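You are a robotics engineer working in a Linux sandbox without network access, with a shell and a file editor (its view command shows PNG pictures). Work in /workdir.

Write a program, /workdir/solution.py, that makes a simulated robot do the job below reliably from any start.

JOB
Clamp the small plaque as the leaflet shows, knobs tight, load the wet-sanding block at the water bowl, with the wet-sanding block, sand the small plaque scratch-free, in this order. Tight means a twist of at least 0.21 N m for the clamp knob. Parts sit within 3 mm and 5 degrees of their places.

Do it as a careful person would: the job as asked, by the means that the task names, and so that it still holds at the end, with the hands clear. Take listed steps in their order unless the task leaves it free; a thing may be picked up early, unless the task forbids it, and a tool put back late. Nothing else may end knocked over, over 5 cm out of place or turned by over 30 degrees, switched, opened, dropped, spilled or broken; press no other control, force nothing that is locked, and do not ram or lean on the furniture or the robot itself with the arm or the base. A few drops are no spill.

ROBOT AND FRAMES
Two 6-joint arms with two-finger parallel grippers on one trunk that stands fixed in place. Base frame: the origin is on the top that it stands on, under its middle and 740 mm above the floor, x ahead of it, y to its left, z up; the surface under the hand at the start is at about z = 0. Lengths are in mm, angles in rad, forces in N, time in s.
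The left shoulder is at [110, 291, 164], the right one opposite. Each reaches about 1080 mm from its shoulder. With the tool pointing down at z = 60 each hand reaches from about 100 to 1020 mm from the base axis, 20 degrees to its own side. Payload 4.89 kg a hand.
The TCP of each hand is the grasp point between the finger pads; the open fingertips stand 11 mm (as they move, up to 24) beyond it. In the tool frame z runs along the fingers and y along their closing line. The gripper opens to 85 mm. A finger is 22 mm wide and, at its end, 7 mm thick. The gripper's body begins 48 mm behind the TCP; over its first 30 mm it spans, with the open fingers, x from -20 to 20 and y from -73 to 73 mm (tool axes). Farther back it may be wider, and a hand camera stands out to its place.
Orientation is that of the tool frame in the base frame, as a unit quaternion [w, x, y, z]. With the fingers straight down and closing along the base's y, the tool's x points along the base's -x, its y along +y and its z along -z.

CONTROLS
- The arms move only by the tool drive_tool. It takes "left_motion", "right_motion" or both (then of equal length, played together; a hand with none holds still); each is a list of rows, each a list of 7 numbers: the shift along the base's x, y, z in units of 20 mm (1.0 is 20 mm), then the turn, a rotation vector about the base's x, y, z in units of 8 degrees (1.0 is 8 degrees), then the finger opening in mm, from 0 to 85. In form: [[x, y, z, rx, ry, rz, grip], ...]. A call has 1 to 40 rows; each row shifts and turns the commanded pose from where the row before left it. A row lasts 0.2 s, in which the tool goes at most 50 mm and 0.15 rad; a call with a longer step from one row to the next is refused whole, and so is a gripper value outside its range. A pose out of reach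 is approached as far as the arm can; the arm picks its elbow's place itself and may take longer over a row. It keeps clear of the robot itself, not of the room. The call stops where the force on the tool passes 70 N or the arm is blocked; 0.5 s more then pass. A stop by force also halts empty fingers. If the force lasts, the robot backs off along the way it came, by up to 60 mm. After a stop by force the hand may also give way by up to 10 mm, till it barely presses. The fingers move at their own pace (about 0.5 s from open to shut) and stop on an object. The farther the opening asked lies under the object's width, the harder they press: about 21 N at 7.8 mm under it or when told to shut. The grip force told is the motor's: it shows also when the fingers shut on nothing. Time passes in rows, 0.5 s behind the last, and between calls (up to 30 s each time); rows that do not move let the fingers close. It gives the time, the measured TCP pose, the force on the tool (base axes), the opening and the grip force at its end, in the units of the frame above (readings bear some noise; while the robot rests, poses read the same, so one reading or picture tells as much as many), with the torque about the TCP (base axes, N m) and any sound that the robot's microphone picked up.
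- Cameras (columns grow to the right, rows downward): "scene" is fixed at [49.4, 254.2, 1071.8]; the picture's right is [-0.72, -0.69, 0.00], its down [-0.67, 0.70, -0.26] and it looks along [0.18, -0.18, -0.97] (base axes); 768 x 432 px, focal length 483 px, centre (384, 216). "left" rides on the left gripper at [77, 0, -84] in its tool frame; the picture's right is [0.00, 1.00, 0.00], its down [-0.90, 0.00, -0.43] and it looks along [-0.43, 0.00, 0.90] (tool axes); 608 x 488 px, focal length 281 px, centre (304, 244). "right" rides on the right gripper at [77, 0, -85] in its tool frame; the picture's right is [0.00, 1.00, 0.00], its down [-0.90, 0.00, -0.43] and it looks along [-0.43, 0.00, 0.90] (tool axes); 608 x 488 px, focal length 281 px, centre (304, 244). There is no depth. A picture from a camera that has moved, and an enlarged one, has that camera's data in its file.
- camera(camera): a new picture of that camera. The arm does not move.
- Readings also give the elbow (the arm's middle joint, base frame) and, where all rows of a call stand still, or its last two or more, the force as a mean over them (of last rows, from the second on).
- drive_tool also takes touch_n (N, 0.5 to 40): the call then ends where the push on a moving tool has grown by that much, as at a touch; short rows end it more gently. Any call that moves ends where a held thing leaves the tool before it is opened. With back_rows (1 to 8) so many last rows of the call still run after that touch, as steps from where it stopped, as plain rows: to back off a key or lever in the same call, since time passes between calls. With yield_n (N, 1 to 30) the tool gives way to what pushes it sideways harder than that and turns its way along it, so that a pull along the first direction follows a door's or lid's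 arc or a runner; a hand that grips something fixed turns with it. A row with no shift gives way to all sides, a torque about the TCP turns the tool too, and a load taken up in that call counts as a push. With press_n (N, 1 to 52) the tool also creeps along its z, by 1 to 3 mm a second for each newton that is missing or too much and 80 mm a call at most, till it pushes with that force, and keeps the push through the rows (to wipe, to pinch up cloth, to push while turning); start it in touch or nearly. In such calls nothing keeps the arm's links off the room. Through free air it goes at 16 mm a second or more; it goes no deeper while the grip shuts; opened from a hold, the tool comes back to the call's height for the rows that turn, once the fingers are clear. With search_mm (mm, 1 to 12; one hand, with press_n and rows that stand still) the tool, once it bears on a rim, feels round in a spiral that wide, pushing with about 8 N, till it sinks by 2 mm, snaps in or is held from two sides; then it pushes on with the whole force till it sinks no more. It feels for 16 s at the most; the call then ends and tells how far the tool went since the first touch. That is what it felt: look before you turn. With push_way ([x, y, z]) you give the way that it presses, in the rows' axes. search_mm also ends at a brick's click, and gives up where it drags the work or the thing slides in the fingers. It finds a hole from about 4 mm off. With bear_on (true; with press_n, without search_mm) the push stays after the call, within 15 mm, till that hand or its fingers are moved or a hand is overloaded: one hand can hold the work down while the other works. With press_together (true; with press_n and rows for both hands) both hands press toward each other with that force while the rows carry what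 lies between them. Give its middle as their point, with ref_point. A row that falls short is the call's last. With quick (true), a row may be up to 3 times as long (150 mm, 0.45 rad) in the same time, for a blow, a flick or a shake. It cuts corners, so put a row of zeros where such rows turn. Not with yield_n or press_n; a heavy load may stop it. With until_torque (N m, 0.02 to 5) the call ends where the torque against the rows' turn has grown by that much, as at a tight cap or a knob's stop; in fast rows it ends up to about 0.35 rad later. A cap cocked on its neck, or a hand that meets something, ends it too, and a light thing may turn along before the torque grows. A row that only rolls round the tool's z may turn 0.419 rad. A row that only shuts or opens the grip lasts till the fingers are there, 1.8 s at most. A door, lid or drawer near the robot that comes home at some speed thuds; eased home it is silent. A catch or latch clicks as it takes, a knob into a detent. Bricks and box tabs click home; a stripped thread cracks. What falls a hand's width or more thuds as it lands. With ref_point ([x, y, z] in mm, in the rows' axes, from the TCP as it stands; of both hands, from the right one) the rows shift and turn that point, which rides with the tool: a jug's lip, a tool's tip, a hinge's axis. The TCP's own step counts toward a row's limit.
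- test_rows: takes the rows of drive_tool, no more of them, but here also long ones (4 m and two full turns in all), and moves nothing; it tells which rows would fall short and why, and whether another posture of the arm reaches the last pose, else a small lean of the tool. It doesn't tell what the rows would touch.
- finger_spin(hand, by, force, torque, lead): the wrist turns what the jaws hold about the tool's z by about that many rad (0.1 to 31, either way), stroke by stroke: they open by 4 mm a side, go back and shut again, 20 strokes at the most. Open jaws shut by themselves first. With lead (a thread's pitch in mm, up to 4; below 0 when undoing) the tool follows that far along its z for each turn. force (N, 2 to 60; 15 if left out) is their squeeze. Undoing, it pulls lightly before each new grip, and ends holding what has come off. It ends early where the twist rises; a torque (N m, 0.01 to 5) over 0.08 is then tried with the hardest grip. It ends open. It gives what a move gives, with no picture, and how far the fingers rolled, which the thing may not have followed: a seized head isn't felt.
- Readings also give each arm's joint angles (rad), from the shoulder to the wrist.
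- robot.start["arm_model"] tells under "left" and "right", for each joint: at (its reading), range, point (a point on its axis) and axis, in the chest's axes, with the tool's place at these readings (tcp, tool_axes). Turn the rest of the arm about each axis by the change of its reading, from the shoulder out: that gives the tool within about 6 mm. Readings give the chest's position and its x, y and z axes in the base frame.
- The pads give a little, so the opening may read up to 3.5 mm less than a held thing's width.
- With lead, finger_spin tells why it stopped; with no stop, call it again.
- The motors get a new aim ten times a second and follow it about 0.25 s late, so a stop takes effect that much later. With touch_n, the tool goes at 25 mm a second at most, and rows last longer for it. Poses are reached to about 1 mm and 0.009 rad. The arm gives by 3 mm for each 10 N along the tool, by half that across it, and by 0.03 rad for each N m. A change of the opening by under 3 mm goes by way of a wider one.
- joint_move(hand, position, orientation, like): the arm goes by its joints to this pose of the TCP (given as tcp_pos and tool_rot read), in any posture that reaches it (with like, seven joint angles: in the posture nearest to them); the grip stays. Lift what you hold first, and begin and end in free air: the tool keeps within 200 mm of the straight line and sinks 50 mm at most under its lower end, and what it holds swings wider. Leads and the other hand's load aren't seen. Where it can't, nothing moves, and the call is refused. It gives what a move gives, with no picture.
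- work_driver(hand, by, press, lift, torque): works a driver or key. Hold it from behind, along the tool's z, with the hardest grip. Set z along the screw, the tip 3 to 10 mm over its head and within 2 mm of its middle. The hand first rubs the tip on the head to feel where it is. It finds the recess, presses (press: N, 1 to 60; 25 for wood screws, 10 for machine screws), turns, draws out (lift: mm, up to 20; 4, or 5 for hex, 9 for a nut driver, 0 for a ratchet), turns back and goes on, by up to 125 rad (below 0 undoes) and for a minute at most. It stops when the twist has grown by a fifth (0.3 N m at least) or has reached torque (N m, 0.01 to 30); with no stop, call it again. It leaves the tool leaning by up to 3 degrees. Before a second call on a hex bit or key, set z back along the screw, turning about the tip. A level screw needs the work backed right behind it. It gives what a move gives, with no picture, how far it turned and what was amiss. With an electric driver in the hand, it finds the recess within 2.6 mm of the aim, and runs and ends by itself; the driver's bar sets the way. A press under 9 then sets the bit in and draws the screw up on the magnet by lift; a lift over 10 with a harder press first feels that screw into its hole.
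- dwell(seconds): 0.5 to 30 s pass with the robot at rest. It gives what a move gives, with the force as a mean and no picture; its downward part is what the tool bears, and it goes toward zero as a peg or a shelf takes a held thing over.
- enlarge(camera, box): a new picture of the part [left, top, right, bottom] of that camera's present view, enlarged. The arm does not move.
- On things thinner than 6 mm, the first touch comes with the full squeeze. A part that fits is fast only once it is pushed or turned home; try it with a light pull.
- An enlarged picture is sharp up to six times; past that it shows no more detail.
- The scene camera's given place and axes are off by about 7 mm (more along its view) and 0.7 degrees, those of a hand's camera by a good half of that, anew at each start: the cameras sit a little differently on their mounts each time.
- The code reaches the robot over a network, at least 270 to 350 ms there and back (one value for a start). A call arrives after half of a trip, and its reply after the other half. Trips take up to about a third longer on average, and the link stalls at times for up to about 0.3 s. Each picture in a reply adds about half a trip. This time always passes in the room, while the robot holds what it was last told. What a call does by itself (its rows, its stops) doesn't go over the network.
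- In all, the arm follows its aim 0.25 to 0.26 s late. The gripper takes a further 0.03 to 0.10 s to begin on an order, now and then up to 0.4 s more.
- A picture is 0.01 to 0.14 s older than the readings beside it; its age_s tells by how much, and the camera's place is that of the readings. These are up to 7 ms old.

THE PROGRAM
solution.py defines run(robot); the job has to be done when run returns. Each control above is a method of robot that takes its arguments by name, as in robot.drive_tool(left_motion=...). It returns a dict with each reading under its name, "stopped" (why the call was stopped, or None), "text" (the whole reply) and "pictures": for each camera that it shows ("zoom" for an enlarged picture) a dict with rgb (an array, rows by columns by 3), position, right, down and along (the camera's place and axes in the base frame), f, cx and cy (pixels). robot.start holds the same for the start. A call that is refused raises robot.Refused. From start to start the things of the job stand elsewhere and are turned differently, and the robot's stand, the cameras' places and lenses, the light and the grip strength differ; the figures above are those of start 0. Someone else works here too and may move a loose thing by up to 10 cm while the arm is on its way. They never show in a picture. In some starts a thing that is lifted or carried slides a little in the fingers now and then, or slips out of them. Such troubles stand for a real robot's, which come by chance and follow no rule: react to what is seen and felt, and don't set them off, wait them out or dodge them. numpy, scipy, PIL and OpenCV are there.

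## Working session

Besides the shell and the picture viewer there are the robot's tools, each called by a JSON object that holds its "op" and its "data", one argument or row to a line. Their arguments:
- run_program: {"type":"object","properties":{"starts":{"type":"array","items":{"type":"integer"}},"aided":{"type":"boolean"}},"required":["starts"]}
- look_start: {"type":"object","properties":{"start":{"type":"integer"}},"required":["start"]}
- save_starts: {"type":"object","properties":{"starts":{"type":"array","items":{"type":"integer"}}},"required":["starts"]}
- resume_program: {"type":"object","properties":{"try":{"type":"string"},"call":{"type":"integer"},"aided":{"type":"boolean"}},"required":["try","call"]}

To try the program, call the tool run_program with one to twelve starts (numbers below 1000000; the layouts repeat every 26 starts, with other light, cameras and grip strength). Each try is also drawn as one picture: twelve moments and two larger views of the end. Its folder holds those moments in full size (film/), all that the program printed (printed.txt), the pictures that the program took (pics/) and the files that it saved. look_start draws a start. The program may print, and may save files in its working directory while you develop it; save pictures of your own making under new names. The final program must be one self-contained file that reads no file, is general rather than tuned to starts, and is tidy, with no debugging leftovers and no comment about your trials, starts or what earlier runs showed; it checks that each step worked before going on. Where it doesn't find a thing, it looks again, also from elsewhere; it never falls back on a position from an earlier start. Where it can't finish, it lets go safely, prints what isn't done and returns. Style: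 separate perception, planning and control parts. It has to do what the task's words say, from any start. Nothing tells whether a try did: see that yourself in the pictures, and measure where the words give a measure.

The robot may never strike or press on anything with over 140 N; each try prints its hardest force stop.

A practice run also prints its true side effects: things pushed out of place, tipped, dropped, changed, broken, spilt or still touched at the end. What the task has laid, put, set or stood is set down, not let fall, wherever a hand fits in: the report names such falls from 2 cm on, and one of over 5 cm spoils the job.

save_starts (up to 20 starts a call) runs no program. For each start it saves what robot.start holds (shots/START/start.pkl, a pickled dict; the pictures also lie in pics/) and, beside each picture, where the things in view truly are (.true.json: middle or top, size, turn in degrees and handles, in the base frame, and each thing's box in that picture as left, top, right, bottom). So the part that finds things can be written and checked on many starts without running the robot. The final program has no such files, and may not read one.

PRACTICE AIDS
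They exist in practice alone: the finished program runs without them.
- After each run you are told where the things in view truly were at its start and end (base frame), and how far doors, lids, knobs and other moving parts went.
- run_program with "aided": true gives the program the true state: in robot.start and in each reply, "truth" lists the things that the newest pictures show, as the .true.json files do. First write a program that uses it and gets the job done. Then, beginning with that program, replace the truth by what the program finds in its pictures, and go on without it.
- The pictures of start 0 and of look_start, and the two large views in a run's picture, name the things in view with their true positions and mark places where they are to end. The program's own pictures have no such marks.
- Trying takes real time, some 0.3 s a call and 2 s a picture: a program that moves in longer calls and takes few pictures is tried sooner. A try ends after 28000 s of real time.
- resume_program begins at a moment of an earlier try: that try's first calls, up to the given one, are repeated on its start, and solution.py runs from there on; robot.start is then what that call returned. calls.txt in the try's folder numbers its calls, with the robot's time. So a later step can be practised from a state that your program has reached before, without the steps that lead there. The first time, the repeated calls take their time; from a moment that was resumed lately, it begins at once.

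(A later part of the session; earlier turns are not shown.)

```bash
cd /workdir && cat src/c_arm.py src/e_plan.py
```

```text
# ----------------------------------------------------------------------------
# Planning
# ----------------------------------------------------------------------------

HAND = {"right": 1.0, "left": -1.0}
ARM_FOOT = {"right": np.array([60.0, -420.0, 0.0]), "left": np.array([60.0, 420.0, 0.0])}
SHOULDER_HEIGHT, UPPER_ARM, FOREARM = 164.0, 425.0, 392.0
WRIST_OFFSET, WRIST_LINK, TOOL_LENGTH = 134.0, 100.0, 242.0

# Spheres (x, y, z, radius) that cover the scene camera's pole between the arms.
POLE = np.array([[0, 0, 0, 50], [0, 0, 45, 28]] + [[-0.27 * z, 0, 65 + z, 19] for z in range(0, 800, 25)], float)


def fingertip_reach(opening):
    """How far the fingertips stand beyond the TCP."""
    return float(np.interp(opening, [0, 32, 52, 70, 85], [23.9, 23.3, 20.7, 16.3, 11.0]))


def gripper_spheres(opening):
    """Rows of x, y, z, radius in the tool frame that cover the wrist's end, gripper and camera."""
    tip, half = fingertip_reach(opening), opening / 2
    rows = [[0, 0, -z, 40] for z in (262, 222, 182, 142, 110)] + [[0, 0, -80, 30], [45, 0, -115, 20]]
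    rows += [[80, y, -97, 19] for y in (-30, 0, 30)]
    for s in (-1, 1):
        rows += [[0, s * (35 + 0.2 * opening), -63, 22], [0, s * (half + 10), tip - 45, 16],
                 [0, s * (half + 4), tip - 25, 12]]
        rows += [[x, s * (half + 3), tip - 6, 6] for x in (-6, 6)]
    return np.array(rows, float)


class ArmShape:
    """One arm at several tool poses: joint room and spheres (poses x spheres x 4)."""

    def __init__(self, side, poses, opening=85.0, load=None):
        poses = np.asarray(poses).reshape(-1, 4, 4)
        s, foot = HAND[side], ARM_FOOT[side]
        along = poses[:, :3, 2]
        wrist = poses[:, :3, 3] - TOOL_LENGTH * along - foot
        radius = np.hypot(wrist[:, 0], wrist[:, 1])
        self.azimuth = (np.arctan2(wrist[:, 1], wrist[:, 0])
                        - np.arcsin(s * WRIST_OFFSET / np.maximum(radius, WRIST_OFFSET)))
        out = np.stack([np.cos(self.azimuth), np.sin(self.azimuth), 0 * radius], -1)
        across = np.cross(UP, out)
        link = unit(np.cross(along, across))
        knee = wrist - WRIST_LINK * link
        ahead, above = (knee * out).sum(-1), knee[:, 2] - SHOULDER_HEIGHT
        span = np.hypot(ahead, above)
        bend = np.arccos(np.clip((span ** 2 - UPPER_ARM ** 2 - FOREARM ** 2) / (2 * UPPER_ARM * FOREARM), -1, 1))
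        lift = np.arctan2(ahead, above) - np.arctan2(FOREARM * np.sin(bend), UPPER_ARM + FOREARM * np.cos(bend))
        self.roll = np.arctan2((poses[:, :3, 0] * np.cross(along, link)).sum(-1),
                               -(poses[:, :3, 0] * link).sum(-1))
        self.joint_room = np.min([radius - WRIST_OFFSET - 8, UPPER_ARM + FOREARM - 8 - span, span - 155,
                                  200 * (lift + 1.6), 200 * (deg(171) - np.abs(self.roll))], axis=0)

        inward = s * across
        shoulder = foot + SHOULDER_HEIGHT * UP + 0 * out
        elbow = shoulder + UPPER_ARM * (np.sin(lift)[:, None] * out + np.cos(lift)[:, None] * UP)
        knee = knee + foot

        def chain(start, end, count, size):
            centres = start[:, None] + (end - start)[:, None] * np.linspace(0, 1, count)[:, None]
            return np.concatenate([centres, np.full((len(poses), count, 1), float(size))], -1)

        def carried(rows):
            centres = np.einsum("nij,kj->nki", poses[:, :3, :3], rows[:, :3]) + poses[:, None, :3, 3]
            return np.concatenate([centres, np.broadcast_to(rows[:, 3:], (len(poses), len(rows), 1))], -1)

        self.trunk = np.concatenate([
            chain(shoulder - 164 * UP, shoulder - 160 * UP, 1, 76),
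            chain(shoulder - 110 * UP, shoulder + 20 * UP, 4, 60),
            chain(shoulder + 50 * inward, shoulder + 158 * inward, 4, 60),
            chain(shoulder + 138 * inward, elbow + 138 * inward, 10, 50)], 1)
        self.forearm = np.concatenate([
            chain(elbow + 27 * inward, elbow + 147 * inward, 4, 57),
            chain(elbow + 7 * inward, knee - 127 * inward, 10, 40),
            chain(knee - 150 * inward, knee - 50 * inward, 4, 42)], 1)
        hand = gripper_spheres(opening)
        self.hand = np.concatenate([chain(knee - 10 * link, knee + 60 * link, 3, 40), carried(hand)], 1)
        self.load = carried(np.zeros((0, 4)) if load is None else load)
        self.all = np.concatenate([self.trunk, self.forearm, self.hand, self.load], 1)


def sphere_gap(a, b):
    """The least gap between two sets of spheres; leading axes broadcast."""
    apart = np.linalg.norm(a[..., :, None, :3] - b[..., None, :, :3], axis=-1)
    return (apart - a[..., :, None, 3] - b[..., None, :, 3]).min((-1, -2))


def gripper_bodies(opening):
    """Convex bodies (their corners, in the tool frame) that a hand's own camera sees of its gripper."""
    tip, half = fingertip_reach(opening), opening / 2
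    knuckle = 40 + 0.42 * opening

    def slab(*levels):
        return np.array([(x, y, z) for z, depth, span in levels for x in (-depth, depth) for y in span])

    bodies = [slab((-52, 21, (-knuckle, knuckle)), (-75, 40, (-knuckle, knuckle)))]
    finger = slab((tip + 1, 12, (half - 1, half + 8)), (tip - 38, 13, (half - 1, half + 14)))
    links = slab((tip - 33, 15, (half - 2, half + 23)), (-50, 21, (8, knuckle)))
    return bodies + [body * [1, s, 1] for body in (finger, links) for s in (-1, 1)]


CARRY_HEIGHT = 72.0    # of a carried thing's underside: over the studs, the bowl and all else on the table
LOOK_HEIGHT = 90.0     # of the hand over its grasp while it looks
HEEL = shift(-PLAQUE.size[0] / 2)    # the lower edge of the plaque's end that goes in first
HEEL_TILT = deg(8)
STROKE, SIDESTEP = 47.0, 9.0    # of the block from the plaque's middle, along and across it
FINGERTIP_HEIGHT = {JAW: 1.8, KNOB: 7.7, PLAQUE: 4.0, BLOCK: 17.0}
PLACES = {JAW: (JAW_HOLE,), KNOB: (0,), PLAQUE: (0, 18, -18), BLOCK: (0,)}    # of the grasp along a thing
SHIFTING_PLACES = {JAW: (0, 15, -15, 30, -30), KNOB: (0,), PLAQUE: (0, 20, -20, 40, -40), BLOCK: (0,)}
SHIFTING_LEANS = (0, 12, -12, 24, -24, 34, -34)                                # of the tool, in degrees
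LEANS = {JAW: (0, 12, -12, 22, -22), KNOB: (0,), PLAQUE: SHIFTING_LEANS[:5], BLOCK: SHIFTING_LEANS}
QUARTER_COST = 8.0     # of each quarter turn by which a fallen thing still has to be righted


def other_side(side):
    return SIDES[1 - SIDES.index(side)]


@functools.cache
def column(side):
    """The spheres of an arm that stay where they are, however it moves."""
    return ArmShape(side, flat(*ARM_FOOT[side][:2] + [400, 0], 300) @ DOWN).trunk[0, :5]


def load_spheres(kind, hold):
    """Spheres in the tool frame that cover a held thing."""
    length, width, height = kind.size
    radius = min(height, width) / 2
    centres = [(x, y, height / 2) for x in np.linspace(-1, 1, 5) * (length / 2 - radius)
               for y in (radius - width / 2, width / 2 - radius)]
    return np.column_stack([apply(hold, centres), np.full(len(centres), radius)])


def drawn_back(tool, by):
    """A tool pose drawn back upwards, along the planes of its fingers."""
    return shift(*(by * unit(UP - tool[2, 1] * tool[:3, 1]))) @ tool


def grip_width(kind, grasp):
    """The width of a thing between the fingers, for a tool pose in the thing's frame."""
    return kind.size[int(np.abs(grasp[:3, 1]).argmax())] - 1.0


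def opening_for(kind, grasp):
    return min(grip_width(kind, grasp) + 19, 85.0)


@dataclass
class Plan:
    """How one arm takes a thing and where it goes with it."""
    thing: Thing
    grasp: np.ndarray             # the tool's pose in the thing's frame
    cost: float
    attitude: np.ndarray = None   # in which the thing is set down again, if it is only being shifted
    side: str = None
    poses: list = None            # the tool's poses on the way
    place: np.ndarray = None      # where the thing goes first
    dragging: bool = False        # the shut fingers draw it along by its top


def working_grasps(thing):
    """The grasps that suit an upright thing's work. A jaw is held at the hole that goes over the stud."""
    kind = thing.kind
    for place, yaw, lean in itertools.product(PLACES[kind], range(0, 360, 30 if kind.round else 180), LEANS[kind]):
        height = FINGERTIP_HEIGHT[kind] + 11 * abs(np.sin(deg(lean)))
        tips = flat(place, 0, height, deg(yaw)) @ turn(y=deg(lean)) @ DOWN
        grasp = tips @ shift(z=-fingertip_reach(grip_width(kind, tips)))
        yield Plan(thing, grasp, (lean / 24) ** 2 + (place != PLACES[kind][0]))


def rightings(thing):
    """Lines along which the fingers can close on a thing as it lies, each with a direction that can end up on top.

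    Both are in the thing's frame. A thing is turned by a quarter at most; one that is upside down takes two goes.
    """
    kind, up = thing.kind, thing.pose[2, :3]
    lines = list(np.eye(3))
    if kind.round:
        lines = prism(circle(1, 12), 0, 0)[:6] if abs(up[2]) > 0.96 else [unit(np.cross(up, UP)), UP]
    for across in lines:
        if abs(across @ up) < 0.75 and np.abs(across) @ kind.size < 70:
            tops = [UP, -UP, np.cross(across, UP), np.cross(UP, across)]
            if across[2] == 1:
                tops = [unit(up * [1, 1, 0])] if kind.round else [*np.eye(3)[:2], *-np.eye(3)[:2]]
            for top in tops:
                if top @ up > -0.3 and top[2] > up[2] - 0.3:
                    yield from ((across, top), (-across, top))


def shifting_grasps(thing):
    """The grasps by which a thing can be set down elsewhere, and on the way be brought nearer to upright."""
    kind = thing.kind
    for (across, top), lean in itertools.product(rightings(thing), SHIFTING_LEANS):
        slope = across @ thing.pose[2, :3]
        ups = np.array([unit(thing.pose[2, :3] - slope * across), top])
        along = apply(turn(*(across * deg(lean))), -unit(ups.sum(0)))
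        leans = np.arccos(np.clip(-ups @ along, -1, 1))
        if leans.max() > deg(58):
            continue
        floors = ((kind.hull - kind.middle) @ ups.T).min(0)
        heights = np.maximum(floors + 2 + 11 * np.sin(leans) + 8 * abs(slope), -6)
        tips = kind.middle + np.linalg.lstsq(ups, heights, rcond=0.2)[0]
        for place in SHIFTING_PLACES[kind]:
            grasp = np.eye(4)
            grasp[:3] = np.column_stack([np.cross(across, along), across, along, tips + [place, 0, 0]])
            cost = (lean / 24) ** 2 + abs(place) / 18 + (slope / 0.4) ** 2 + QUARTER_COST * (1 - top[2])
            yield Plan(thing, grasp @ shift(z=-fingertip_reach(grip_width(kind, grasp))), cost, kind.resting(top))


def centred(kind, hold):
    """A thing's pose in the tool frame once the closing fingers have centred it and turned it square."""
    across = hold[:3, np.abs(hold[1, :3]).argmax()]
    across = across * np.sign(across[1])
    if kind.round and abs(hold[1, 2]) < 0.7:
        across = unit([0, 1, 0] - hold[1, 2] * hold[:3, 2])
    middle = apply(hold, kind.middle)
    return shift(middle[0], 0, middle[2]) @ turn(*np.cross(across, [0, 1, 0])) @ shift(*-middle) @ hold


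def carried(kind, pose):
    """A pose lifted to where things are carried."""
    return raised(pose, max(CARRY_HEIGHT - kind.lowest(pose), 40.0))


def strain(margins):
    """The costs of sets of poses from their margins (sets x poses x limits): they grow as room gets scarce."""
    least = margins.min(1)
    want = np.clip(1 - least / [40, 20, 25, 35, 30, 8, 10], 0, None)
    return np.where(least.min(1) < 0, np.inf, want ** 2 @ [2, 2, 4, 14, 2, 2, 2])


def empty_mover(side, room, thing, grasp):
    """An arm about to take a thing, with the other arm out of its way."""
    off_table = thing.pose[2, 3] > 3 if thing.upright else thing.kind.lowest(thing.pose) > 3
    ignore = [t for t in room.things if t is thing or off_table and t.kind is JIG]
    return Mover(side, room, opening_for(thing.kind, grasp), None, column(other_side(side)), ignore)


def picks(room, plans):
    """Those of some plans for which a hand can get at the thing, with that hand, the best first."""
    found = []
    for side, plan in itertools.product(SIDES, plans):
        poses = [drawn_back(plan.thing.pose @ plan.grasp, by) for by in (0, LOOK_HEIGHT / 2, LOOK_HEIGHT)]
        cost = plan.cost + 0.3 * (side == "left") + 2 * room.tries_at(side, poses[0])
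        mover = empty_mover(side, room, plan.thing, plan.grasp)
        cost += strain(mover.margins(poses)[None])[0]
        if np.isfinite(cost) and not room.pinches_cloth(poses[0], mover.opening):
            found.append(replace(plan, side=side, poses=poses, cost=cost))
    return sorted(found, key=lambda plan: plan.cost)


def best_choice(room, side, thing, grasp, stage, before):
    """The best of a stage's choices for a held thing: its cost, the choice itself and the tool's poses for it.

    A stage is a list of choices; a choice is a list of the thing's poses, the main one first.
    """
    kind = thing.kind
    on_jig = kind.lowest(stage[0][0]) > 10
    loaded = Mover(side, room, grip_width(kind, grasp), load_spheres(kind, inv(grasp)), column(other_side(side)),
                   [t for t in room.things if t is thing or on_jig and not t.loose])
    ways = [[pose @ grasp for pose in (*choice, carried(kind, choice[0]))] for choice in stage]
    costs = strain(loaded.margins(ways).reshape(len(ways), len(ways[0]), -1))
    costs += [0.1 * angle(way[0], before) for way in ways]
    best = int(costs.argmin())
    return costs[best], stage[best], ways[best]


def extended(room, plan, stage):
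    """A plan with a further stage."""
    cost, choice, poses = best_choice(room, plan.side, plan.thing, plan.grasp, stage, plan.poses[-1])
    return replace(plan, cost=plan.cost + cost, poses=plan.poses + poses,
                   place=choice[0] if plan.place is None else plan.place)


def transfer_plans(room, thing, stages):
    """The ways to take a thing through stages in one go, the best first."""
    plans = picks(room, list(working_grasps(thing))) if thing.upright else []
    for stage in stages:
        plans = [plan for plan in (extended(room, plan, stage) for plan in plans) if np.isfinite(plan.cost)]
    return sorted(plans, key=lambda plan: plan.cost)


def free_spots(room, views, thing, near):
    """Places on the bare table, well apart, with room for a thing and the fingers, the nearest to near first.

    Each is given as poses turned all ways.
    """
    half = thing.kind.size[0] / 2 + 12
    places = np.array([(x, y, 10.0) for x in range(100, 560, 20) for y in range(-340, int(room.wall), 20)])
    discs = np.column_stack([places, np.full(len(places), max(half + 8, 62))])[:, None]
    clear = np.min([room.thing_gap(discs, (thing,)), room.fixture_gap(discs),
                    sphere_gap(discs, np.concatenate([POLE, *map(column, SIDES)])) - 30], axis=0) > 0
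    given = []
    for place in sorted(places[clear, :2], key=lambda place: np.hypot(*(place - near[:2]))):
        if all(np.hypot(*(place - other)) > 55 for other in given) and bare_table(views, flat(*place), 0.8 * half):
            given.append(place)
            yield [flat(*place, 0, deg(yaw)) for yaw in range(0, 360, 45)]


def outlook(room, thing, pose, stages):
    """The cost of the next move with a thing, were it set down in a pose."""
    moved = Thing(thing.kind, pose)
    later = replace(room, things=[moved if t is thing else t for t in room.things])
    plans = transfer_plans(later, moved, stages) if moved.upright else picks(later, list(shifting_grasps(moved)))
    return plans[0].cost if plans else np.inf


def relay_plans(room, views, thing, stages):
    """The ways to set a thing down somewhere else, from where it is easier to go on."""
    lifts = picks(room, list(shifting_grasps(thing)))
    lifts = [plan for side in SIDES for plan in [plan for plan in lifts if plan.side == side][:8]]
    plans = []
    for spots in itertools.islice(free_spots(room, views, thing, thing.middle), 12 * bool(lifts)):
        moves = [extended(room, plan, [[spot @ plan.attitude]]) for plan in lifts for spot in spots]
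        for plan in sorted(moves, key=lambda plan: plan.cost)[:4]:
            if np.isfinite(plan.cost):
                plans.append(replace(plan, cost=plan.cost + 1 + outlook(room, thing, plan.place, stages)))
        plans = [plan for plan in plans if np.isfinite(plan.cost)]
        if len(plans) >= 12:
            break
    return plans


def clear_drags(room, thing):
    """Poses to which a thing can be slid over the table without running into anything."""
    body, fixed = load_spheres(thing.kind, thing.pose), np.concatenate([POLE, *map(column, SIDES)])
    under = [t for t in room.things if t is thing or t.kind is JIG and t.distance(thing.middle * [1, 1, 0]) < 0]
    for way in np.concatenate([circle(length, 12) for length in (35, 80)]):
        spheres = body + np.linspace(0, 1, 8)[:, None, None] * [*way, 0, 0]
        gaps = np.array([room.thing_gap(spheres, under), room.fixture_gap(spheres), sphere_gap(spheres, fixed)])
        if (gaps >= np.minimum(gaps[:, :1] - 0.5, 4)).all() and spheres[-1, :, 0].min() > min(body[:, 0].min(), 40):
            yield shift(*way) @ thing.pose


def drag_plans(room, thing, stages):
    """The ways to draw a thing that cannot be gripped where it lies to where it can."""
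    top = shift(*thing.middle[:2], thing.corners()[:, 2].max())
    touches = [(top @ turn(z=deg(yaw)) @ turn(y=deg(lean)) @ DOWN @ shift(z=-fingertip_reach(0)), (lean / 24) ** 2)
               for yaw in range(0, 360, 30) for lean in SHIFTING_LEANS]
    plans = []
    for place in clear_drags(room, thing):
        ahead = min(outlook(room, thing, place, stages), 25) - distance(place, thing.pose) / 80
        for side in SIDES:
            ways = [[tool, raised(tool, LOOK_HEIGHT), place @ inv(thing.pose) @ tool] for tool, _ in touches]
            mover = Mover(side, room, 0.0, None, column(other_side(side)), (thing,))
            costs = strain(mover.margins(ways).reshape(len(ways), 3, -1)) + [cost for _, cost in touches]
            best = ways[costs.argmin()]
            plans.append(Plan(thing, inv(thing.pose) @ best[0], ahead + costs.min(), None, side, best, place, True))
    return [plan for plan in plans if np.isfinite(plan.cost)]


def best_plan(room, views, things, stages):
    """The best way to get one of some things through stages, or towards that; None if there is none."""
    plans = [plan for thing in things for plan in transfer_plans(room, thing, stages)]
    if all(plan.cost > 5 for plan in plans):
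        plans += [plan for thing in things for plan in relay_plans(room, views, thing, stages)]
    if all(plan.thing.fumbles >= 5 for plan in plans):
        plans = [plan for thing in things for plan in drag_plans(room, thing, stages)] or plans
    return min(plans, key=lambda plan: plan.cost + distance(plan.thing.pose, plan.place) / 400, default=None)


@functools.cache
def resting_poses(side):
    """Poses all round an arm's foot, high over the table, in which it can wait."""
    foot, poses = ARM_FOOT[side], []
    azimuths, reaches, heights = range(-45, 106, 15), (70, 130, 200, 300, 400), (340, 440, 560, 680)
    for azimuth, ahead, height in itertools.product(azimuths, reaches, heights):
        heading = -HAND[side] * deg(azimuth)
        poses.append(flat(*foot[:2], height, heading) @ shift(ahead, HAND[side] * WRIST_OFFSET) @ DOWN)
    return np.array(poses)


def parking_poses(idle, now, spheres):
    """Poses in which an idle arm keeps out of the spheres, the best first. It may be where it is now."""
    poses = np.concatenate([[now], resting_poses(idle.side)])
    own = idle.margins(poses)[:, [0, 1, 2, 4]].min(1)
    body = idle.shape(poses).all[:, 5:]
    gap = np.array([sphere_gap(each, spheres) if spare >= 0 else -np.inf for each, spare in zip(body, own)])
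    way = np.linalg.norm(poses[:, :3, 3] - now[:3, 3], axis=1)
    merit = np.minimum(gap, 60) + np.minimum(own, 20) - 0.02 * way - 0.02 * poses[:, 2, 3] + 8 * (way == 0)
    return [poses[k] for k in np.argsort(-merit) if gap[k] > 15]


def vantage(side, room, place, height, yaw):
    """A pose with the tool down, as nearly over a place as the arm can be; None if there is none."""
    offsets = sorted(itertools.product(range(-150, 151, 30), repeat=2), key=np.linalg.norm)
    poses = [flat(place[0] + x, place[1] + y, height, yaw) @ DOWN for x, y in offsets if np.hypot(x, y) <= height / 2]
    roomy = Mover(side, room, other=column(other_side(side))).margins(poses).min(1) >= 8
    return poses[roomy.argmax()] if roomy.any() else None


def overviews(wall, slant):
    """Side, place, height and yaw of views that together show the whole table."""
    middle = wall - 520
    views = [("left", 330, wall - 200, 0), ("left", 330, wall - 200, 165), ("right", 330, middle, 0),
             ("right", 300, middle - 130, 0), ("right", 330, middle - 180, 170), ("right", 330, middle + 20, 170),
             ("right", 160, middle - 20, 90)]
    return [(side, (x, y), 380, deg(yaw + slant)) for side, x, y, yaw in views]


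def closer_views(wall, near):
    """The like for a search that begins near a place and goes on over the whole table."""
    places = [near] + sorted(itertools.product((160, 400), np.arange(wall - 140, wall - 900, -180)),
                             key=lambda place: np.hypot(*(place - near)))
    for place, yaw in itertools.product(places, (0, 150, 260)):
        yield ("right" if place[1] < 380 else "left"), place, 260, deg(yaw)


def views_round(place):
    """The like for slanting views of a place from all sides."""
    for side, yaw in itertools.product(SIDES[::1 if place[1] < 380 else -1], deg([0, 120, 240, 180, 60, 300])):
        yield side, apply(flat(*place, yaw), [-65, 0, 0])[:2], 120, yaw


def calibration_views(side, jig):
    """The like for views of the jig's pad from all round, from near and far, and from beside it."""
    for height, yaw, aside in ((130, 0, 80), (130, 0, -80), (220, 60, 0), (130, 120, 0), (200, 180, 100),
                               (200, 180, -100), (130, 260, 0)):
        yield side, apply(flat(*jig[:3, 3], deg(yaw)), [0, aside, 0])[:2], height, deg(yaw)


def jaw_seats(jig, end):
    """A jaw's seat at one end of the jig (0 or pi), with its fork inwards."""
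    return [[jig @ turn(z=end) @ shift(STUD_AT - JAW_HOLE, 0, JIG.size[2])]]


def knob_seats(jig, end):
    """Each choice holds the turns that the hand makes while it spins the knob."""
    seat = jig @ turn(z=end) @ shift(STUD_AT, 0, JIG.size[2] + JAW.size[2])
    return [[seat @ turn(z=deg(yaw + more)) for more in (0, -50, 50)] for yaw in range(0, 360, 30)]


def spinning_pose(seat, tool):
    """The pose nearest to a tool's in which the fingers are round a knob that rests on the top of its thread."""
    height = THREAD_LENGTH + FINGERTIP_HEIGHT[KNOB] + fingertip_reach(KNOB.size[0])
    return raised(flat(*seat[:3, 3], yaw_and_tilt(tool)[0]), height) @ DOWN


def pocket_between(jaws):
    """The frame on the jig's pad in the middle between two jaws' forks, x from one to the other."""
    one, two = (apply(jaw.pose, [JAW_FORK, 0, 0]) for jaw in jaws)
    return flat(*(one + two)[:2] / 2, JIG.high, np.arctan2(one[1] - two[1], one[0] - two[0]))


def plaque_seats(pocket):
    """Each choice holds the seat, and the plaque tilted so that its heel can be set down inside the jaws."""
    seats = [pocket, pocket @ turn(z=np.pi)]
    return [[seat, seat @ HEEL @ shift(6) @ turn(y=-HEEL_TILT) @ inv(HEEL)] for seat in seats]


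def bedding_path(seat, now):
    """The plaque's poses as it is levelled with its heel pushed home, and is rocked sideways till it drops in."""
    home = seat @ shift(*(inv(seat) @ now @ HEEL)[:3, 3] - [3.2, 0, 0]) @ inv(HEEL)
    rocking = [home @ shift(y=2.5 * np.sin(phase)) for phase in np.linspace(0, 2 * np.pi, 16)]
    return line(now, home, 1.0) + rocking + line(home, home @ shift(2.2), 0.7)


def dips(bowl):
    """The block on the bowl's floor, turned all ways."""
    return [[flat(*bowl[:2, 3], BOWL_FLOOR, deg(yaw))] for yaw in range(0, 360, 20)]


def sanding_poses(plaque):
    """The block in the middle of the plaque and at the corners of its strokes, lengthwise or crosswise."""
    top = raised(plaque, PLAQUE.high)
    corners = [(0, 0), (STROKE, SIDESTEP), (STROKE, -SIDESTEP), (-STROKE, SIDESTEP), (-STROKE, -SIDESTEP)]
    return [[top @ flat(x, y, 0, deg(yaw)) for x, y in corners] for yaw in range(0, 360, 90)]


def sanding_path(plaque, middle, laps):
    """The tool's poses as the block goes up and down the plaque, from its middle and back to it."""
    lap = [(STROKE, SIDESTEP), (-STROKE, SIDESTEP), (-STROKE, -SIDESTEP), (STROKE, -SIDESTEP),
           (-STROKE, 0), (STROKE, 0)]
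    stops = [plaque @ shift(x, y) @ inv(plaque) @ middle for x, y in [(0, 0), *laps * lap, (0, 0)]]
    return [pose for a, b in zip(stops, stops[1:]) for pose in line(a, b, 10)]
```

```bash
cd /workdir && cat src/z_dev.py; cat mk.sh lg.sh ed.py; awk '$2>700' runs/039_start93/calls.txt | tr '\n' ';'
```

```text
# ---- development only
import pickle, time, traceback, sys
np.set_printoptions(precision=1, suppress=True, linewidth=220)
LOG = []; SAVED = []; STATE = {"n": 0, "truth": {}}
def log(*a):
    LOG.append(" ".join(str(x) for x in a))
def ps(p):
    y, t = yaw_and_tilt(p) if p[2, 2] < 0 else (yaw_of(p), Rotation.from_matrix((turn(z=-yaw_of(p)) @ p)[:3, :3]).as_rotvec())
    return f"({p[0,3]:.1f},{p[1,3]:.1f},{p[2,3]:.1f}|{np.degrees(y):.1f}|{np.degrees(t[0]):.1f},{np.degrees(t[1]):.1f})"
_print = print
def print(*a):
    log("PRINT", *a); _print(f"[{STATE['n']}]", *a)
_call = Link.call
def call(self, control, **k):
    STATE["n"] += 1
    r = _call(self, control, **k)
    side = k.get("hand") or k.get("camera") or ("left" if "left_motion" in k else "right")
    opts = {a: b for a, b in k.items() if "motion" not in a and a != "push_way"}
    rows = len(k.get(side + "_motion", []))
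    if control == "camera":
        STATE["pic"] = r["pictures"][side]
        if r.get("truth"): STATE["truth"] = r["truth"]
        log(STATE["n"], "camera", side)
    elif control == "test_rows":
        if "would fall short" in r["text"] or STATE["n"] < 3: log(STATE["n"], "test", side, r["text"][:300].replace("\n", " | "))
    else:
        extra = " | ".join(l for l in r["text"].split("\n") if not l.startswith(("left_", "right_", "chest", "t:", "stops so far")) and "joints allow" not in l)
        w, x, y, z = r[side + "_tool_rot"]
        p = shift(*r[side + "_tcp_pos"]) @ turn(*Rotation.from_quat([x, y, z, w]).as_rotvec())
        log(STATE["n"], f"t{r['t']:.0f}", control[:5], side[0], rows, opts or "", ps(p), "f", r[side + "_wrist_force"], "w", r[side + "_width"], extra[:230].replace("; the commanded pose now lies on the row's line, as far along as the tool got", "").replace("; the commanded pose is now the measured one", ""))
    return r
Link.call = call
_view_of = Cell.view_of
def view_of(self, arm, picture):
    v = _view_of(self, arm, picture)
    v.n = STATE["n"]
    ok, jpg = cv2.imencode(".png", np.asarray(picture["rgb"])[..., ::-1])
    SAVED.append(dict(n=STATE["n"], side=arm.side, png=jpg, pic={a: b for a, b in picture.items() if a != "rgb"}, camera=v.camera, hidden=np.packbits(v.hidden),
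                      tool=arm.pose, mount=arm.mount, width=arm.width, truth=STATE["truth"], held=arm.thing and arm.thing.kind.name, hold=arm.hold, jig=getattr(self, "jig", None),
                      by=sys._getframe(2).f_code.co_name, things=[(t.kind.name, t.pose, t.loose) for t in self.room.things]))
    return v
Cell.view_of = view_of
def true_of(kind, pose):
    c = [t for t in (STATE["truth"] or []) if t["name"].split()[-1] == kind.name.split()[-1]]
    if not c: return ""
    t = min(c, key=lambda t: np.hypot(*(pose[:2, 3] - t["centre"][:2])))
    return f"true {t['centre']} {t.get('yaw')} {t.get('tilt', '')} mid {apply(pose, [0, 0, kind.size[2] / 2])}"
_fit_pose = fit_pose
def fit_pose(views, kind, pose, *a, **k):
    f = _fit_pose(views, kind, pose, *a, **k)
    by = sys._getframe(1).f_code.co_name
    if by in ("verify", "confirm", "measure_pocket"):
        log("  fit", by, kind.name, ps(pose), "->", ps(f.pose), f"seen {f.seen:.2f} sup {f.support:.2f}", true_of(kind, f.pose))
    return f
_fit_held = fit_held
def fit_held(view, kind, tool, hold):
    f = _fit_held(view, kind, tool, hold)
    log("  fit check_hold", kind.name, ps(tool @ hold), "->", ps(f.pose), f"seen {f.seen:.2f} sup {f.support:.2f}", true_of(kind, f.pose))
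    return f
_locate = locate
def locate(views, kind, near, levels):
    f = _locate(views, kind, near, levels)
    log("  fit locate", kind.name, near, levels, "->", ps(f.pose), "up", f.pose[2, :3], f"seen {f.seen:.2f} sup {f.support:.2f}", true_of(kind, f.pose))
    return f
_haze = haze_share
def haze_share(views, pose):
    h = _haze(views, pose); log("  haze", h); return h
_calibrate = calibrate
def calibrate(views, jig):
    e, f = _calibrate(views, jig)
    log("  calib", len(views), e[:3, 3], 1000 * Rotation.from_matrix(e[:3, :3]).as_rotvec(), ps(f.pose), f"{f.seen:.2f} {f.support:.2f}")
    return e, f
def traced(cls, name):
    old = getattr(cls, name)
    def new(self, *a, **k):
        log(">>", name, *[x.side if isinstance(x, Arm) else x.name if isinstance(x, Kind) else f"{x.thing.kind.name} cost {x.cost:.1f}{' RELAY' * (x.attitude is not None)} grasp {ps(x.grasp)}" if isinstance(x, Plan) else x if isinstance(x, (str, bool)) else "" for x in a])
        r = old(self, *a, **k)
        if name == "measure_pocket": log("  pocket", ps(self.pocket), "jig", ps(self.jig), "wall now", self.room.wall)
        if name in ("explore",): log("  things", [(t.kind.name, ps(t.pose)) for t in self.room.things], "cloth", len(self.room.cloth), self.room.cloth.min(0, initial=999), self.room.cloth.max(0, initial=-999), "wall", self.room.wall, "leaflet", ps(self.room.leaflet.pose), self.room.leaflet.doubt)
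        return r
    setattr(cls, name, new)
for c, names in ((Cell, ("explore", "search", "make_way", "measure_pocket")), (Job, ("persist", "take", "drag", "bring", "put_down", "insert", "lay_in"))):
    for n in names: traced(c, n)
import os
START = int(os.getcwd().split("start")[-1]) if "start" in os.getcwd() else 0
RNG = np.random.default_rng(START); DROPS = {}
if START >= 100000:
    # practice: let things fall on purpose
    WHAT = {1: (KNOB,), 2: (JAW,), 3: (PLAQUE,), 4: (BLOCK,), 5: (KNOB, JAW, PLAQUE, BLOCK)}[START // 100000]
    _drive = Arm.drive
    def drive(self, poses, **options):
        by = sys._getframe(1).f_code.co_name
        if self.thing and self.thing.kind in WHAT and by == "try_travel" and self.thing.upright and DROPS.get(self.thing.kind, 0) < (3 if len(WHAT) == 1 else 1) and RNG.random() < 0.7:
            kind = self.thing.kind; DROPS[kind] = DROPS.get(kind, 0) + 1
            cut = int(RNG.integers(1, len(poses) + 1)) if RNG.random() < 0.7 else len(poses)
            _drive(self, poses[:cut])
            tilt = RNG.choice([-1, 1]) * RNG.uniform(0, {KNOB: 40, BLOCK: 35}.get(kind, 8))
            _drive(self, line(self.pose, self.pose @ turn(y=deg(tilt)), 10))
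            log("DROP", kind.name, ps(self.pose)); self.grip = 85.0
            _drive(self, [self.pose] * 2)
        return _drive(self, poses, **options)
    Arm.drive = drive
_run = run
def run(robot):
    t0 = time.process_time()
    try:
        _run(robot)
    except Exception:
        print(traceback.format_exc()[-900:])
    finally:
        log("calls", STATE["n"], "cpu", round(time.process_time() - t0), "MB", __import__("resource").getrusage(0).ru_maxrss // 1024)
        open("log.txt", "w").write("\n".join(LOG) + "\n")
        pickle.dump(SAVED, open("views.pkl", "wb"))
cat src/a_geometry.py src/a2_things.py src/b_percept.py src/c_arm.py src/d_route.py src/e_plan.py src/f_control.py src/g_job.py > k.py
if [ "$1" = final ]; then cp k.py solution.py; else cat k.py src/z_dev.py > solution.py; fi
python -c "import solution"
# lg.sh run from to : compact log between call numbers
awk -v a=$2 -v b=$3 '/^[0-9]+ /{n=$1} n>=a && n<=b' runs/$1/log.txt | grep -v "make_way" | awk '!( $3=="drive" && $5==1 && $6 !~ /^\{/ && $0 !~ /stopped/ && lastw==$NF ) {print} $3=="drive"{lastw=$NF}' | sed -e 's/head pan, tilt: [^|]*|\?//; s/stopped in row \([0-9]*\) ([a-z]* hand): /STOP\1 /; s/the force on the tool changed by as much as was asked/touch/; s/the [a-z]* tool went since the first touch:/went/; s/ drive / /; s/ mid \[.*//' | cut -c1-${4:-170}
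import glob
def sub(a,b):
    hits=[p for p in sorted(glob.glob('/workdir/src/*.py')) if a in open(p).read()]
    if len(hits)!=1 or open(hits[0]).read().count(a)!=1:
        print('!! SUB FAILED',len(hits),repr(a[:70])); return
    s=open(hits[0]).read(); open(hits[0],'w').write(s.replace(a,b))
def between(a,b,new):
    """replace from the start of a up to (not including) b"""
    hits=[p for p in sorted(glob.glob('/workdir/src/*.py')) if a in open(p).read()]
    if len(hits)!=1: print('!! BETWEEN FAILED',len(hits),repr(a[:70])); return
    s=open(hits[0]).read(); i=s.index(a); j=s.index(b,i+1) if b else len(s)
    open(hits[0],'w').write(s[:i]+new+s[j:])
224 706.0 s finger_spin;225 730.5 s finger_spin;226 732.4 s drive_tool;227 732.8 s test_rows;228 736.9 s drive_tool;229 738.1 s drive_tool;230 738.4 s camera;231 739.1 s test_rows;232 745.0 s drive_tool;233 745.3 s camera;234 770.0 s test_rows;235 775.5 s drive_tool;236 777.3 s drive_tool;237 777.6 s test_rows;238 781.3 s drive_tool;239 783.3 s drive_tool;240 784.3 s drive_tool;241 787.1 s drive_tool;242 789.8 s drive_tool;243 792.0 s drive_tool;244 793.7 s test_rows;245 797.4 s drive_tool;246 798.0 s test_rows;247 802.6 s drive_tool;248 803.0 s test_rows;249 807.0 s drive_tool;250 808.6 s drive_tool;251 809.2 s camera;252 810.6 s test_rows;253 812.5 s drive_tool;254 812.8 s camera;255 813.5 s test_rows;256 816.1 s drive_tool;257 816.4 s camera;258 817.8 s test_rows;259 822.5 s drive_tool;260 823.2 s test_rows;261 828.1 s drive_tool;262 828.5 s test_rows;263 832.1 s drive_tool;264 832.4 s camera;265 833.0 s test_rows;266 837.4 s drive_tool;267 837.7 s camera;268 840.5 s drive_tool;269 840.9 s test_rows;270 849.0 s drive_tool;271 849.4 s camera;272 850.0 s test_rows;273 850.9 s test_rows;274 857.9 s drive_tool;275 858.4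 s camera;276 858.9 s test_rows;277 859.7 s test_rows;278 866.5 s drive_tool;279 866.9 s camera;280 867.6 s test_rows;281 868.5 s test_rows;282 874.9 s drive_tool;283 875.3 s camera;284 875.9 s test_rows;285 876.7 s test_rows;286 883.1 s drive_tool;287 883.5 s camera;288 884.1 s test_rows;289 887.4 s drive_tool;290 887.8 s test_rows;291 892.6 s drive_tool;292 894.7 s drive_tool;293 895.8 s drive_tool;294 898.5 s drive_tool;295 901.2 s drive_tool;296 903.4 s drive_tool;297 906.0 s test_rows;298 909.7 s drive_tool;299 910.4 s test_rows;300 915.3 s drive_tool;301 915.7 s test_rows;302 919.6 s drive_tool;303 921.2 s drive_tool;304 921.5 s camera;305 922.7 s test_rows;306 930.6 s drive_tool;307 930.9 s camera;308 932.3 s test_rows;309 939.2 s drive_tool;310 939.5 s camera;311 940.1 s test_rows;312 942.8 s drive_tool;313 943.2 s camera;314 950.3 s drive_tool;315 950.7 s test_rows;316 952.4 s drive_tool;317 952.9 s camera;318 953.5 s test_rows;319 957.7 s test_rows;320 958.1 s test_rows;321 958.5 s test_rows;322 958.8 s test_rows;323 959.2 s test_rows;324 959.8 s test_rows;325 960.1 s test_rows;326 960.4 s test_rows;327 960.8 s test_rows;328 961.2 s test_rows;329 977.8 s drive_tool;330 978.2 s test_rows;331 981.4 s drive_tool;332 983.1 s drive_tool;333 984.2 s drive_tool;334 985.3 s drive_tool;335 986.4 s drive_tool;336 987.4 s drive_tool;337 988.7 s drive_tool;
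```

```bash
cd /workdir && ls -d runs/*start15 runs/*start41 runs/*start67 runs/*start93; for r in $(ls -d runs/*start15 runs/*start41 runs/*start67); do echo "== $r"; [ -f $r/log.txt ] && grep -n -E ">> (take|drag).*plaque|things" $r/log.txt | cut -c1-420 | sed 's/cloth.*wall/wall/' ; cat $r/printed.txt | cut -c1-150; done | grep -v "things" | head -60; sh mk.sh
```

```text
runs/016_start15
runs/019_start15
runs/020_start15
runs/022_start41
runs/030_start67
runs/035_start41
runs/036_start41
runs/039_start93
== runs/016_start15
== runs/019_start15
181:>> take right plaque cost 2.2 grasp (-22.3,0.0,26.5|0.0|0.0,-12.0)
195:>> take right plaque cost 2.4 grasp (-22.3,0.0,26.5|0.0|0.0,-12.0)
207:>> take right plaque cost 2.4 grasp (-22.3,0.0,26.5|0.0|0.0,-12.0)
218:>> take right plaque cost 2.4 grasp (-22.3,0.0,26.5|0.0|0.0,-12.0)
229:>> take right plaque cost 2.4 grasp (-22.3,0.0,26.5|0.0|0.0,-12.0)
241:>> take right plaque cost 2.4 grasp (-22.3,0.0,26.5|0.0|0.0,-12.0)
252:>> take right plaque cost 2.4 grasp (-22.3,0.0,26.5|0.0|0.0,-12.0)
[176] Setback (lay the plaque between the jaws): the right hand does not get to its place.
[185] Setback (lay the plaque between the jaws): the right hand does not get to its place.
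[192] Setback (lay the plaque between the jaws): the right hand does not get to its place.
[199] Setback (lay the plaque between the jaws): the right hand does not get to its place.
[208] Setback (lay the plaque between the jaws): the right hand does not get to its place.
[215] Setback (lay the plaque between the jaws): the right hand does not get to its place.
[222] Setback (lay the plaque between the jaws): the right hand does not get to its place.
[223] Stopped: could not lay the plaque between the jaws. Not done: lay the plaque between the jaws; wet the block and sand the plaque.
calls 223 cpu 37
== runs/020_start15
park True [91.]
go True
-36 -34 [26. 21.] ok 12
-36 -24 [52. 20.] ok 11
-36 -12 [66. 18.] (row 9: the arm would meet the robot's body; short by 20.0 mm and 0.0 rad; no clear p 9
-36 0 [68. 10.] (row 7: the arm would meet the robot's body; short by 7.0 mm and 0.0 rad; no clear po 8
-36 12 [71.  0.] (row 6: the arm would meet the other arm; short by 20.0 mm and 0.0 rad; no clear post 9
-18 -34 [36. 12.] (row 10: the arm would meet the robot's body; short by 20.0 mm and 0.0 rad; no clear  12
-18 -24 [60. 11.] (row 9: the arm would meet the robot's body; short by 21.0 mm and 0.0 rad; no clear p 11
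-18 -12 [65. 10.] (row 6: the arm would meet the robot's body; short by 5.0 mm and 0.0 rad; no clear po 9
-18 0 [68.  0.] (row 2: the arm would meet the other arm; short by 3.0 mm and 0.0 rad; no clear postu 8
0 -34 [47.  6.] (row 9: the arm would meet the robot's body; short by 10.0 mm and 0.0 rad; no clear p 12
0 -24 [59.  5.] (row 8: the arm would meet the robot's body; short by 9.0 mm and 0.0 rad; no clear po 11
0 -12 [65. -0.] (row 3: the arm would meet the other arm; short by 6.0 mm and 0.017 rad; no clear pos 9
18 -34 [51.  2.] (row 8: the arm would meet the other arm; short by 18.0 mm and 0.0 rad; no clear post 12
18 -24 [58. -1.] (row 5: the arm would meet the other arm; short by 8.0 mm and 0.052 rad; no clear pos 11
36 -34 [49. -3.] (row 6: the arm would meet the other arm; short by 13.0 mm and 0.087 rad; no clear po 12
park True [-1.]
go False
== runs/022_start41
181:>> take right plaque cost 8.1 RELAY grasp (48.4,-0.0,27.4|-180.0|-0.0,-24.0)
207:>> take right plaque cost 0.0 grasp (0.0,0.0,24.7|0.0|0.0,0.0)
217:>> take right plaque cost 0.0 grasp (0.0,0.0,24.7|-180.0|0.0,0.0)
calls 277 cpu 94
== runs/030_start67
== runs/035_start41
265:>> take right plaque cost 7.3 RELAY grasp (44.3,0.0,24.7|-180.0|-0.0,-12.0)
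273:>> take right plaque cost 6.3 RELAY grasp (48.5,0.0,25.5|-180.0|-0.0,-24.0)
310:>> take right plaque cost 0.0 grasp (0.0,0.0,24.8|-180.0|0.0,0.0)
[184] Setback (tighten the second knob): the knob did not run down its thread till tight.
[353] Setback (wet the block and sand the plaque): the sanding block slipped out of the fingers.
[387] Setback (wet the block and sand the plaque): the sanding block is no longer where it was.
[421] Setback (wet the block and sand the plaque): the sanding block is no longer where it was.
[453] Setback (wet the block and sand the plaque): the sanding block is no longer where it was.
[485] Setback (wet the block and sand the plaque): the sanding block is no longer where it was.
[555] Setback (wet the block and sand the plaque): the sanding block slipped out of the fingers.
== runs/036_start41
196:>> take right plaque cost 8.1 RELAY grasp (48.5,0.0,25.5|-180.0|-0.0,-24.0)
239:>> take right plaque cost 0.0 grasp (0.0,0.0,24.8|0.0|0.0,0.0)
```

{"op": "run_program", "data": {
  "starts": [93,119,145,171],
  "aided": true
}}

```text
start 93: the program ran to its end; ended at 1056 s after 398 calls; force stops 0; side effects: none; picture: runs/040_start93/film.png
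truly, at the start (base frame, mm): small plaque middle [36.0, 285.0, 9.0], turned -178.0 degrees; jig jaw middle [71.0, -121.0, 6.0], turned -152.0 degrees; jig jaw middle [60.0, 116.0, 6.0], turned -150.0 degrees; clamp knob middle [340.0, -111.0, 10.0], turned 65.0 degrees; clamp knob middle [289.0, -173.0, 10.0], turned -41.0 degrees; wet-sanding block middle [302.0, 199.0, 21.0], turned 20.0 degrees; water bowl middle [312.0, 461.0, 22.0], turned 54.0 degrees; sanding leaflet middle [507.0, 33.0, 133.0], turned -89.0 degrees
truly, at the end (base frame, mm): small plaque middle [196.0, 105.0, 25.0], turned 91.0 degrees; jig jaw middle [195.0, 8.0, 22.0], turned -91.0 degrees; jig jaw middle [195.0, 202.0, 22.0], turned 90.0 degrees; clamp knob middle [195.0, 229.0, 38.0], turned 37.0 degrees; clamp knob middle [195.0, -19.0, 38.0], turned -73.0 degrees; wet-sanding block middle [302.0, 199.0, 21.0], turned 20.0 degrees; water bowl middle [312.0, 461.0, 22.0], turned 54.0 degrees; sanding leaflet middle [507.0, 33.0, 133.0], turned -89.0 degrees; orange t-shirt middle [253.0, -317.0, 31.0]
[288] Setback (wet the block and sand the plaque): the sanding block slipped out of the fingers.
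[328] Setback (wet the block and sand the plaque): the sanding block slipped out of the fingers.

start 119: the program ran to its end; ended at 901 s after 315 calls; force stops 0; side effects: none; picture: runs/040_start119/film.png
truly, at the start (base frame, mm): small plaque middle [36.0, 285.0, 9.0], turned -178.0 degrees; jig jaw middle [71.0, -121.0, 6.0], turned -152.0 degrees; jig jaw middle [60.0, 116.0, 6.0], turned -150.0 degrees; clamp knob middle [340.0, -111.0, 10.0], turned 65.0 degrees; clamp knob middle [289.0, -173.0, 10.0], turned -41.0 degrees; wet-sanding block middle [302.0, 199.0, 21.0], turned 20.0 degrees; water bowl middle [312.0, 461.0, 22.0], turned 54.0 degrees; sanding leaflet middle [507.0, 33.0, 133.0], turned -89.0 degrees
truly, at the end (base frame, mm): small plaque middle [194.0, 104.0, 25.0], turned 90.0 degrees; jig jaw middle [195.0, 8.0, 22.0], turned -90.0 degrees; jig jaw middle [194.0, 202.0, 22.0], turned 91.0 degrees; clamp knob middle [195.0, 229.0, 38.0], turned 73.0 degrees; clamp knob middle [195.0, -19.0, 38.0], turned -72.0 degrees; wet-sanding block middle [302.0, 199.0, 21.0], turned 20.0 degrees; water bowl middle [312.0, 461.0, 22.0], turned 54.0 degrees; sanding leaflet middle [507.0, 33.0, 133.0], turned -89.0 degrees; orange t-shirt middle [253.0, -317.0, 31.0]

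start 145: the program ran to its end; ended at 884 s after 317 calls; force stops 0; side effects: none; picture: runs/040_start145/film.png
truly, at the start (base frame, mm): small plaque middle [36.0, 285.0, 9.0], turned -178.0 degrees; jig jaw middle [71.0, -121.0, 6.0], turned -152.0 degrees; jig jaw middle [60.0, 116.0, 6.0], turned -150.0 degrees; clamp knob middle [340.0, -111.0, 10.0], turned 65.0 degrees; clamp knob middle [289.0, -173.0, 10.0], turned -41.0 degrees; wet-sanding block middle [302.0, 199.0, 21.0], turned 20.0 degrees; water bowl middle [312.0, 461.0, 22.0], turned 54.0 degrees; sanding leaflet middle [507.0, 33.0, 133.0], turned -89.0 degrees
truly, at the end (base frame, mm): small plaque middle [195.0, 104.0, 25.0], turned 90.0 degrees; jig jaw middle [195.0, 8.0, 22.0], turned -90.0 degrees; jig jaw middle [196.0, 202.0, 22.0], turned 90.0 degrees; clamp knob middle [195.0, 229.0, 38.0], turned 50.0 degrees; clamp knob middle [195.0, -19.0, 38.0], turned -68.0 degrees; wet-sanding block middle [302.0, 200.0, 21.0], turned 20.0 degrees; water bowl middle [312.0, 461.0, 22.0], turned 54.0 degrees; sanding leaflet middle [507.0, 33.0, 133.0], turned -89.0 degrees; orange t-shirt middle [253.0, -317.0, 31.0]

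start 171: the program ran to its end; ended at 946 s after 321 calls; force stops 0; side effects: none; picture: runs/040_start171/film.png
truly, at the start (base frame, mm): small plaque middle [36.0, 285.0, 9.0], turned -178.0 degrees; jig jaw middle [71.0, -121.0, 6.0], turned -152.0 degrees; jig jaw middle [60.0, 116.0, 6.0], turned -150.0 degrees; clamp knob middle [340.0, -111.0, 10.0], turned 65.0 degrees; clamp knob middle [289.0, -173.0, 10.0], turned -41.0 degrees; wet-sanding block middle [302.0, 199.0, 21.0], turned 20.0 degrees; water bowl middle [312.0, 461.0, 22.0], turned 54.0 degrees; sanding leaflet middle [507.0, 33.0, 133.0], turned -89.0 degrees
truly, at the end (base frame, mm): small plaque middle [195.0, 104.0, 25.0], turned 90.0 degrees; jig jaw middle [195.0, 8.0, 22.0], turned -89.0 degrees; jig jaw middle [194.0, 202.0, 22.0], turned 91.0 degrees; clamp knob middle [195.0, 229.0, 38.0], turned 40.0 degrees; clamp knob middle [195.0, -19.0, 38.0], turned -59.0 degrees; wet-sanding block middle [302.0, 198.0, 21.0], turned 20.0 degrees; water bowl middle [312.0, 461.0, 22.0], turned 54.0 degrees; sanding leaflet middle [507.0, 33.0, 133.0], turned -89.0 degrees; orange t-shirt middle [253.0, -317.0, 31.0]
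[204] Setback (lay the plaque between the jaws): the right hand does not get to its place.
```

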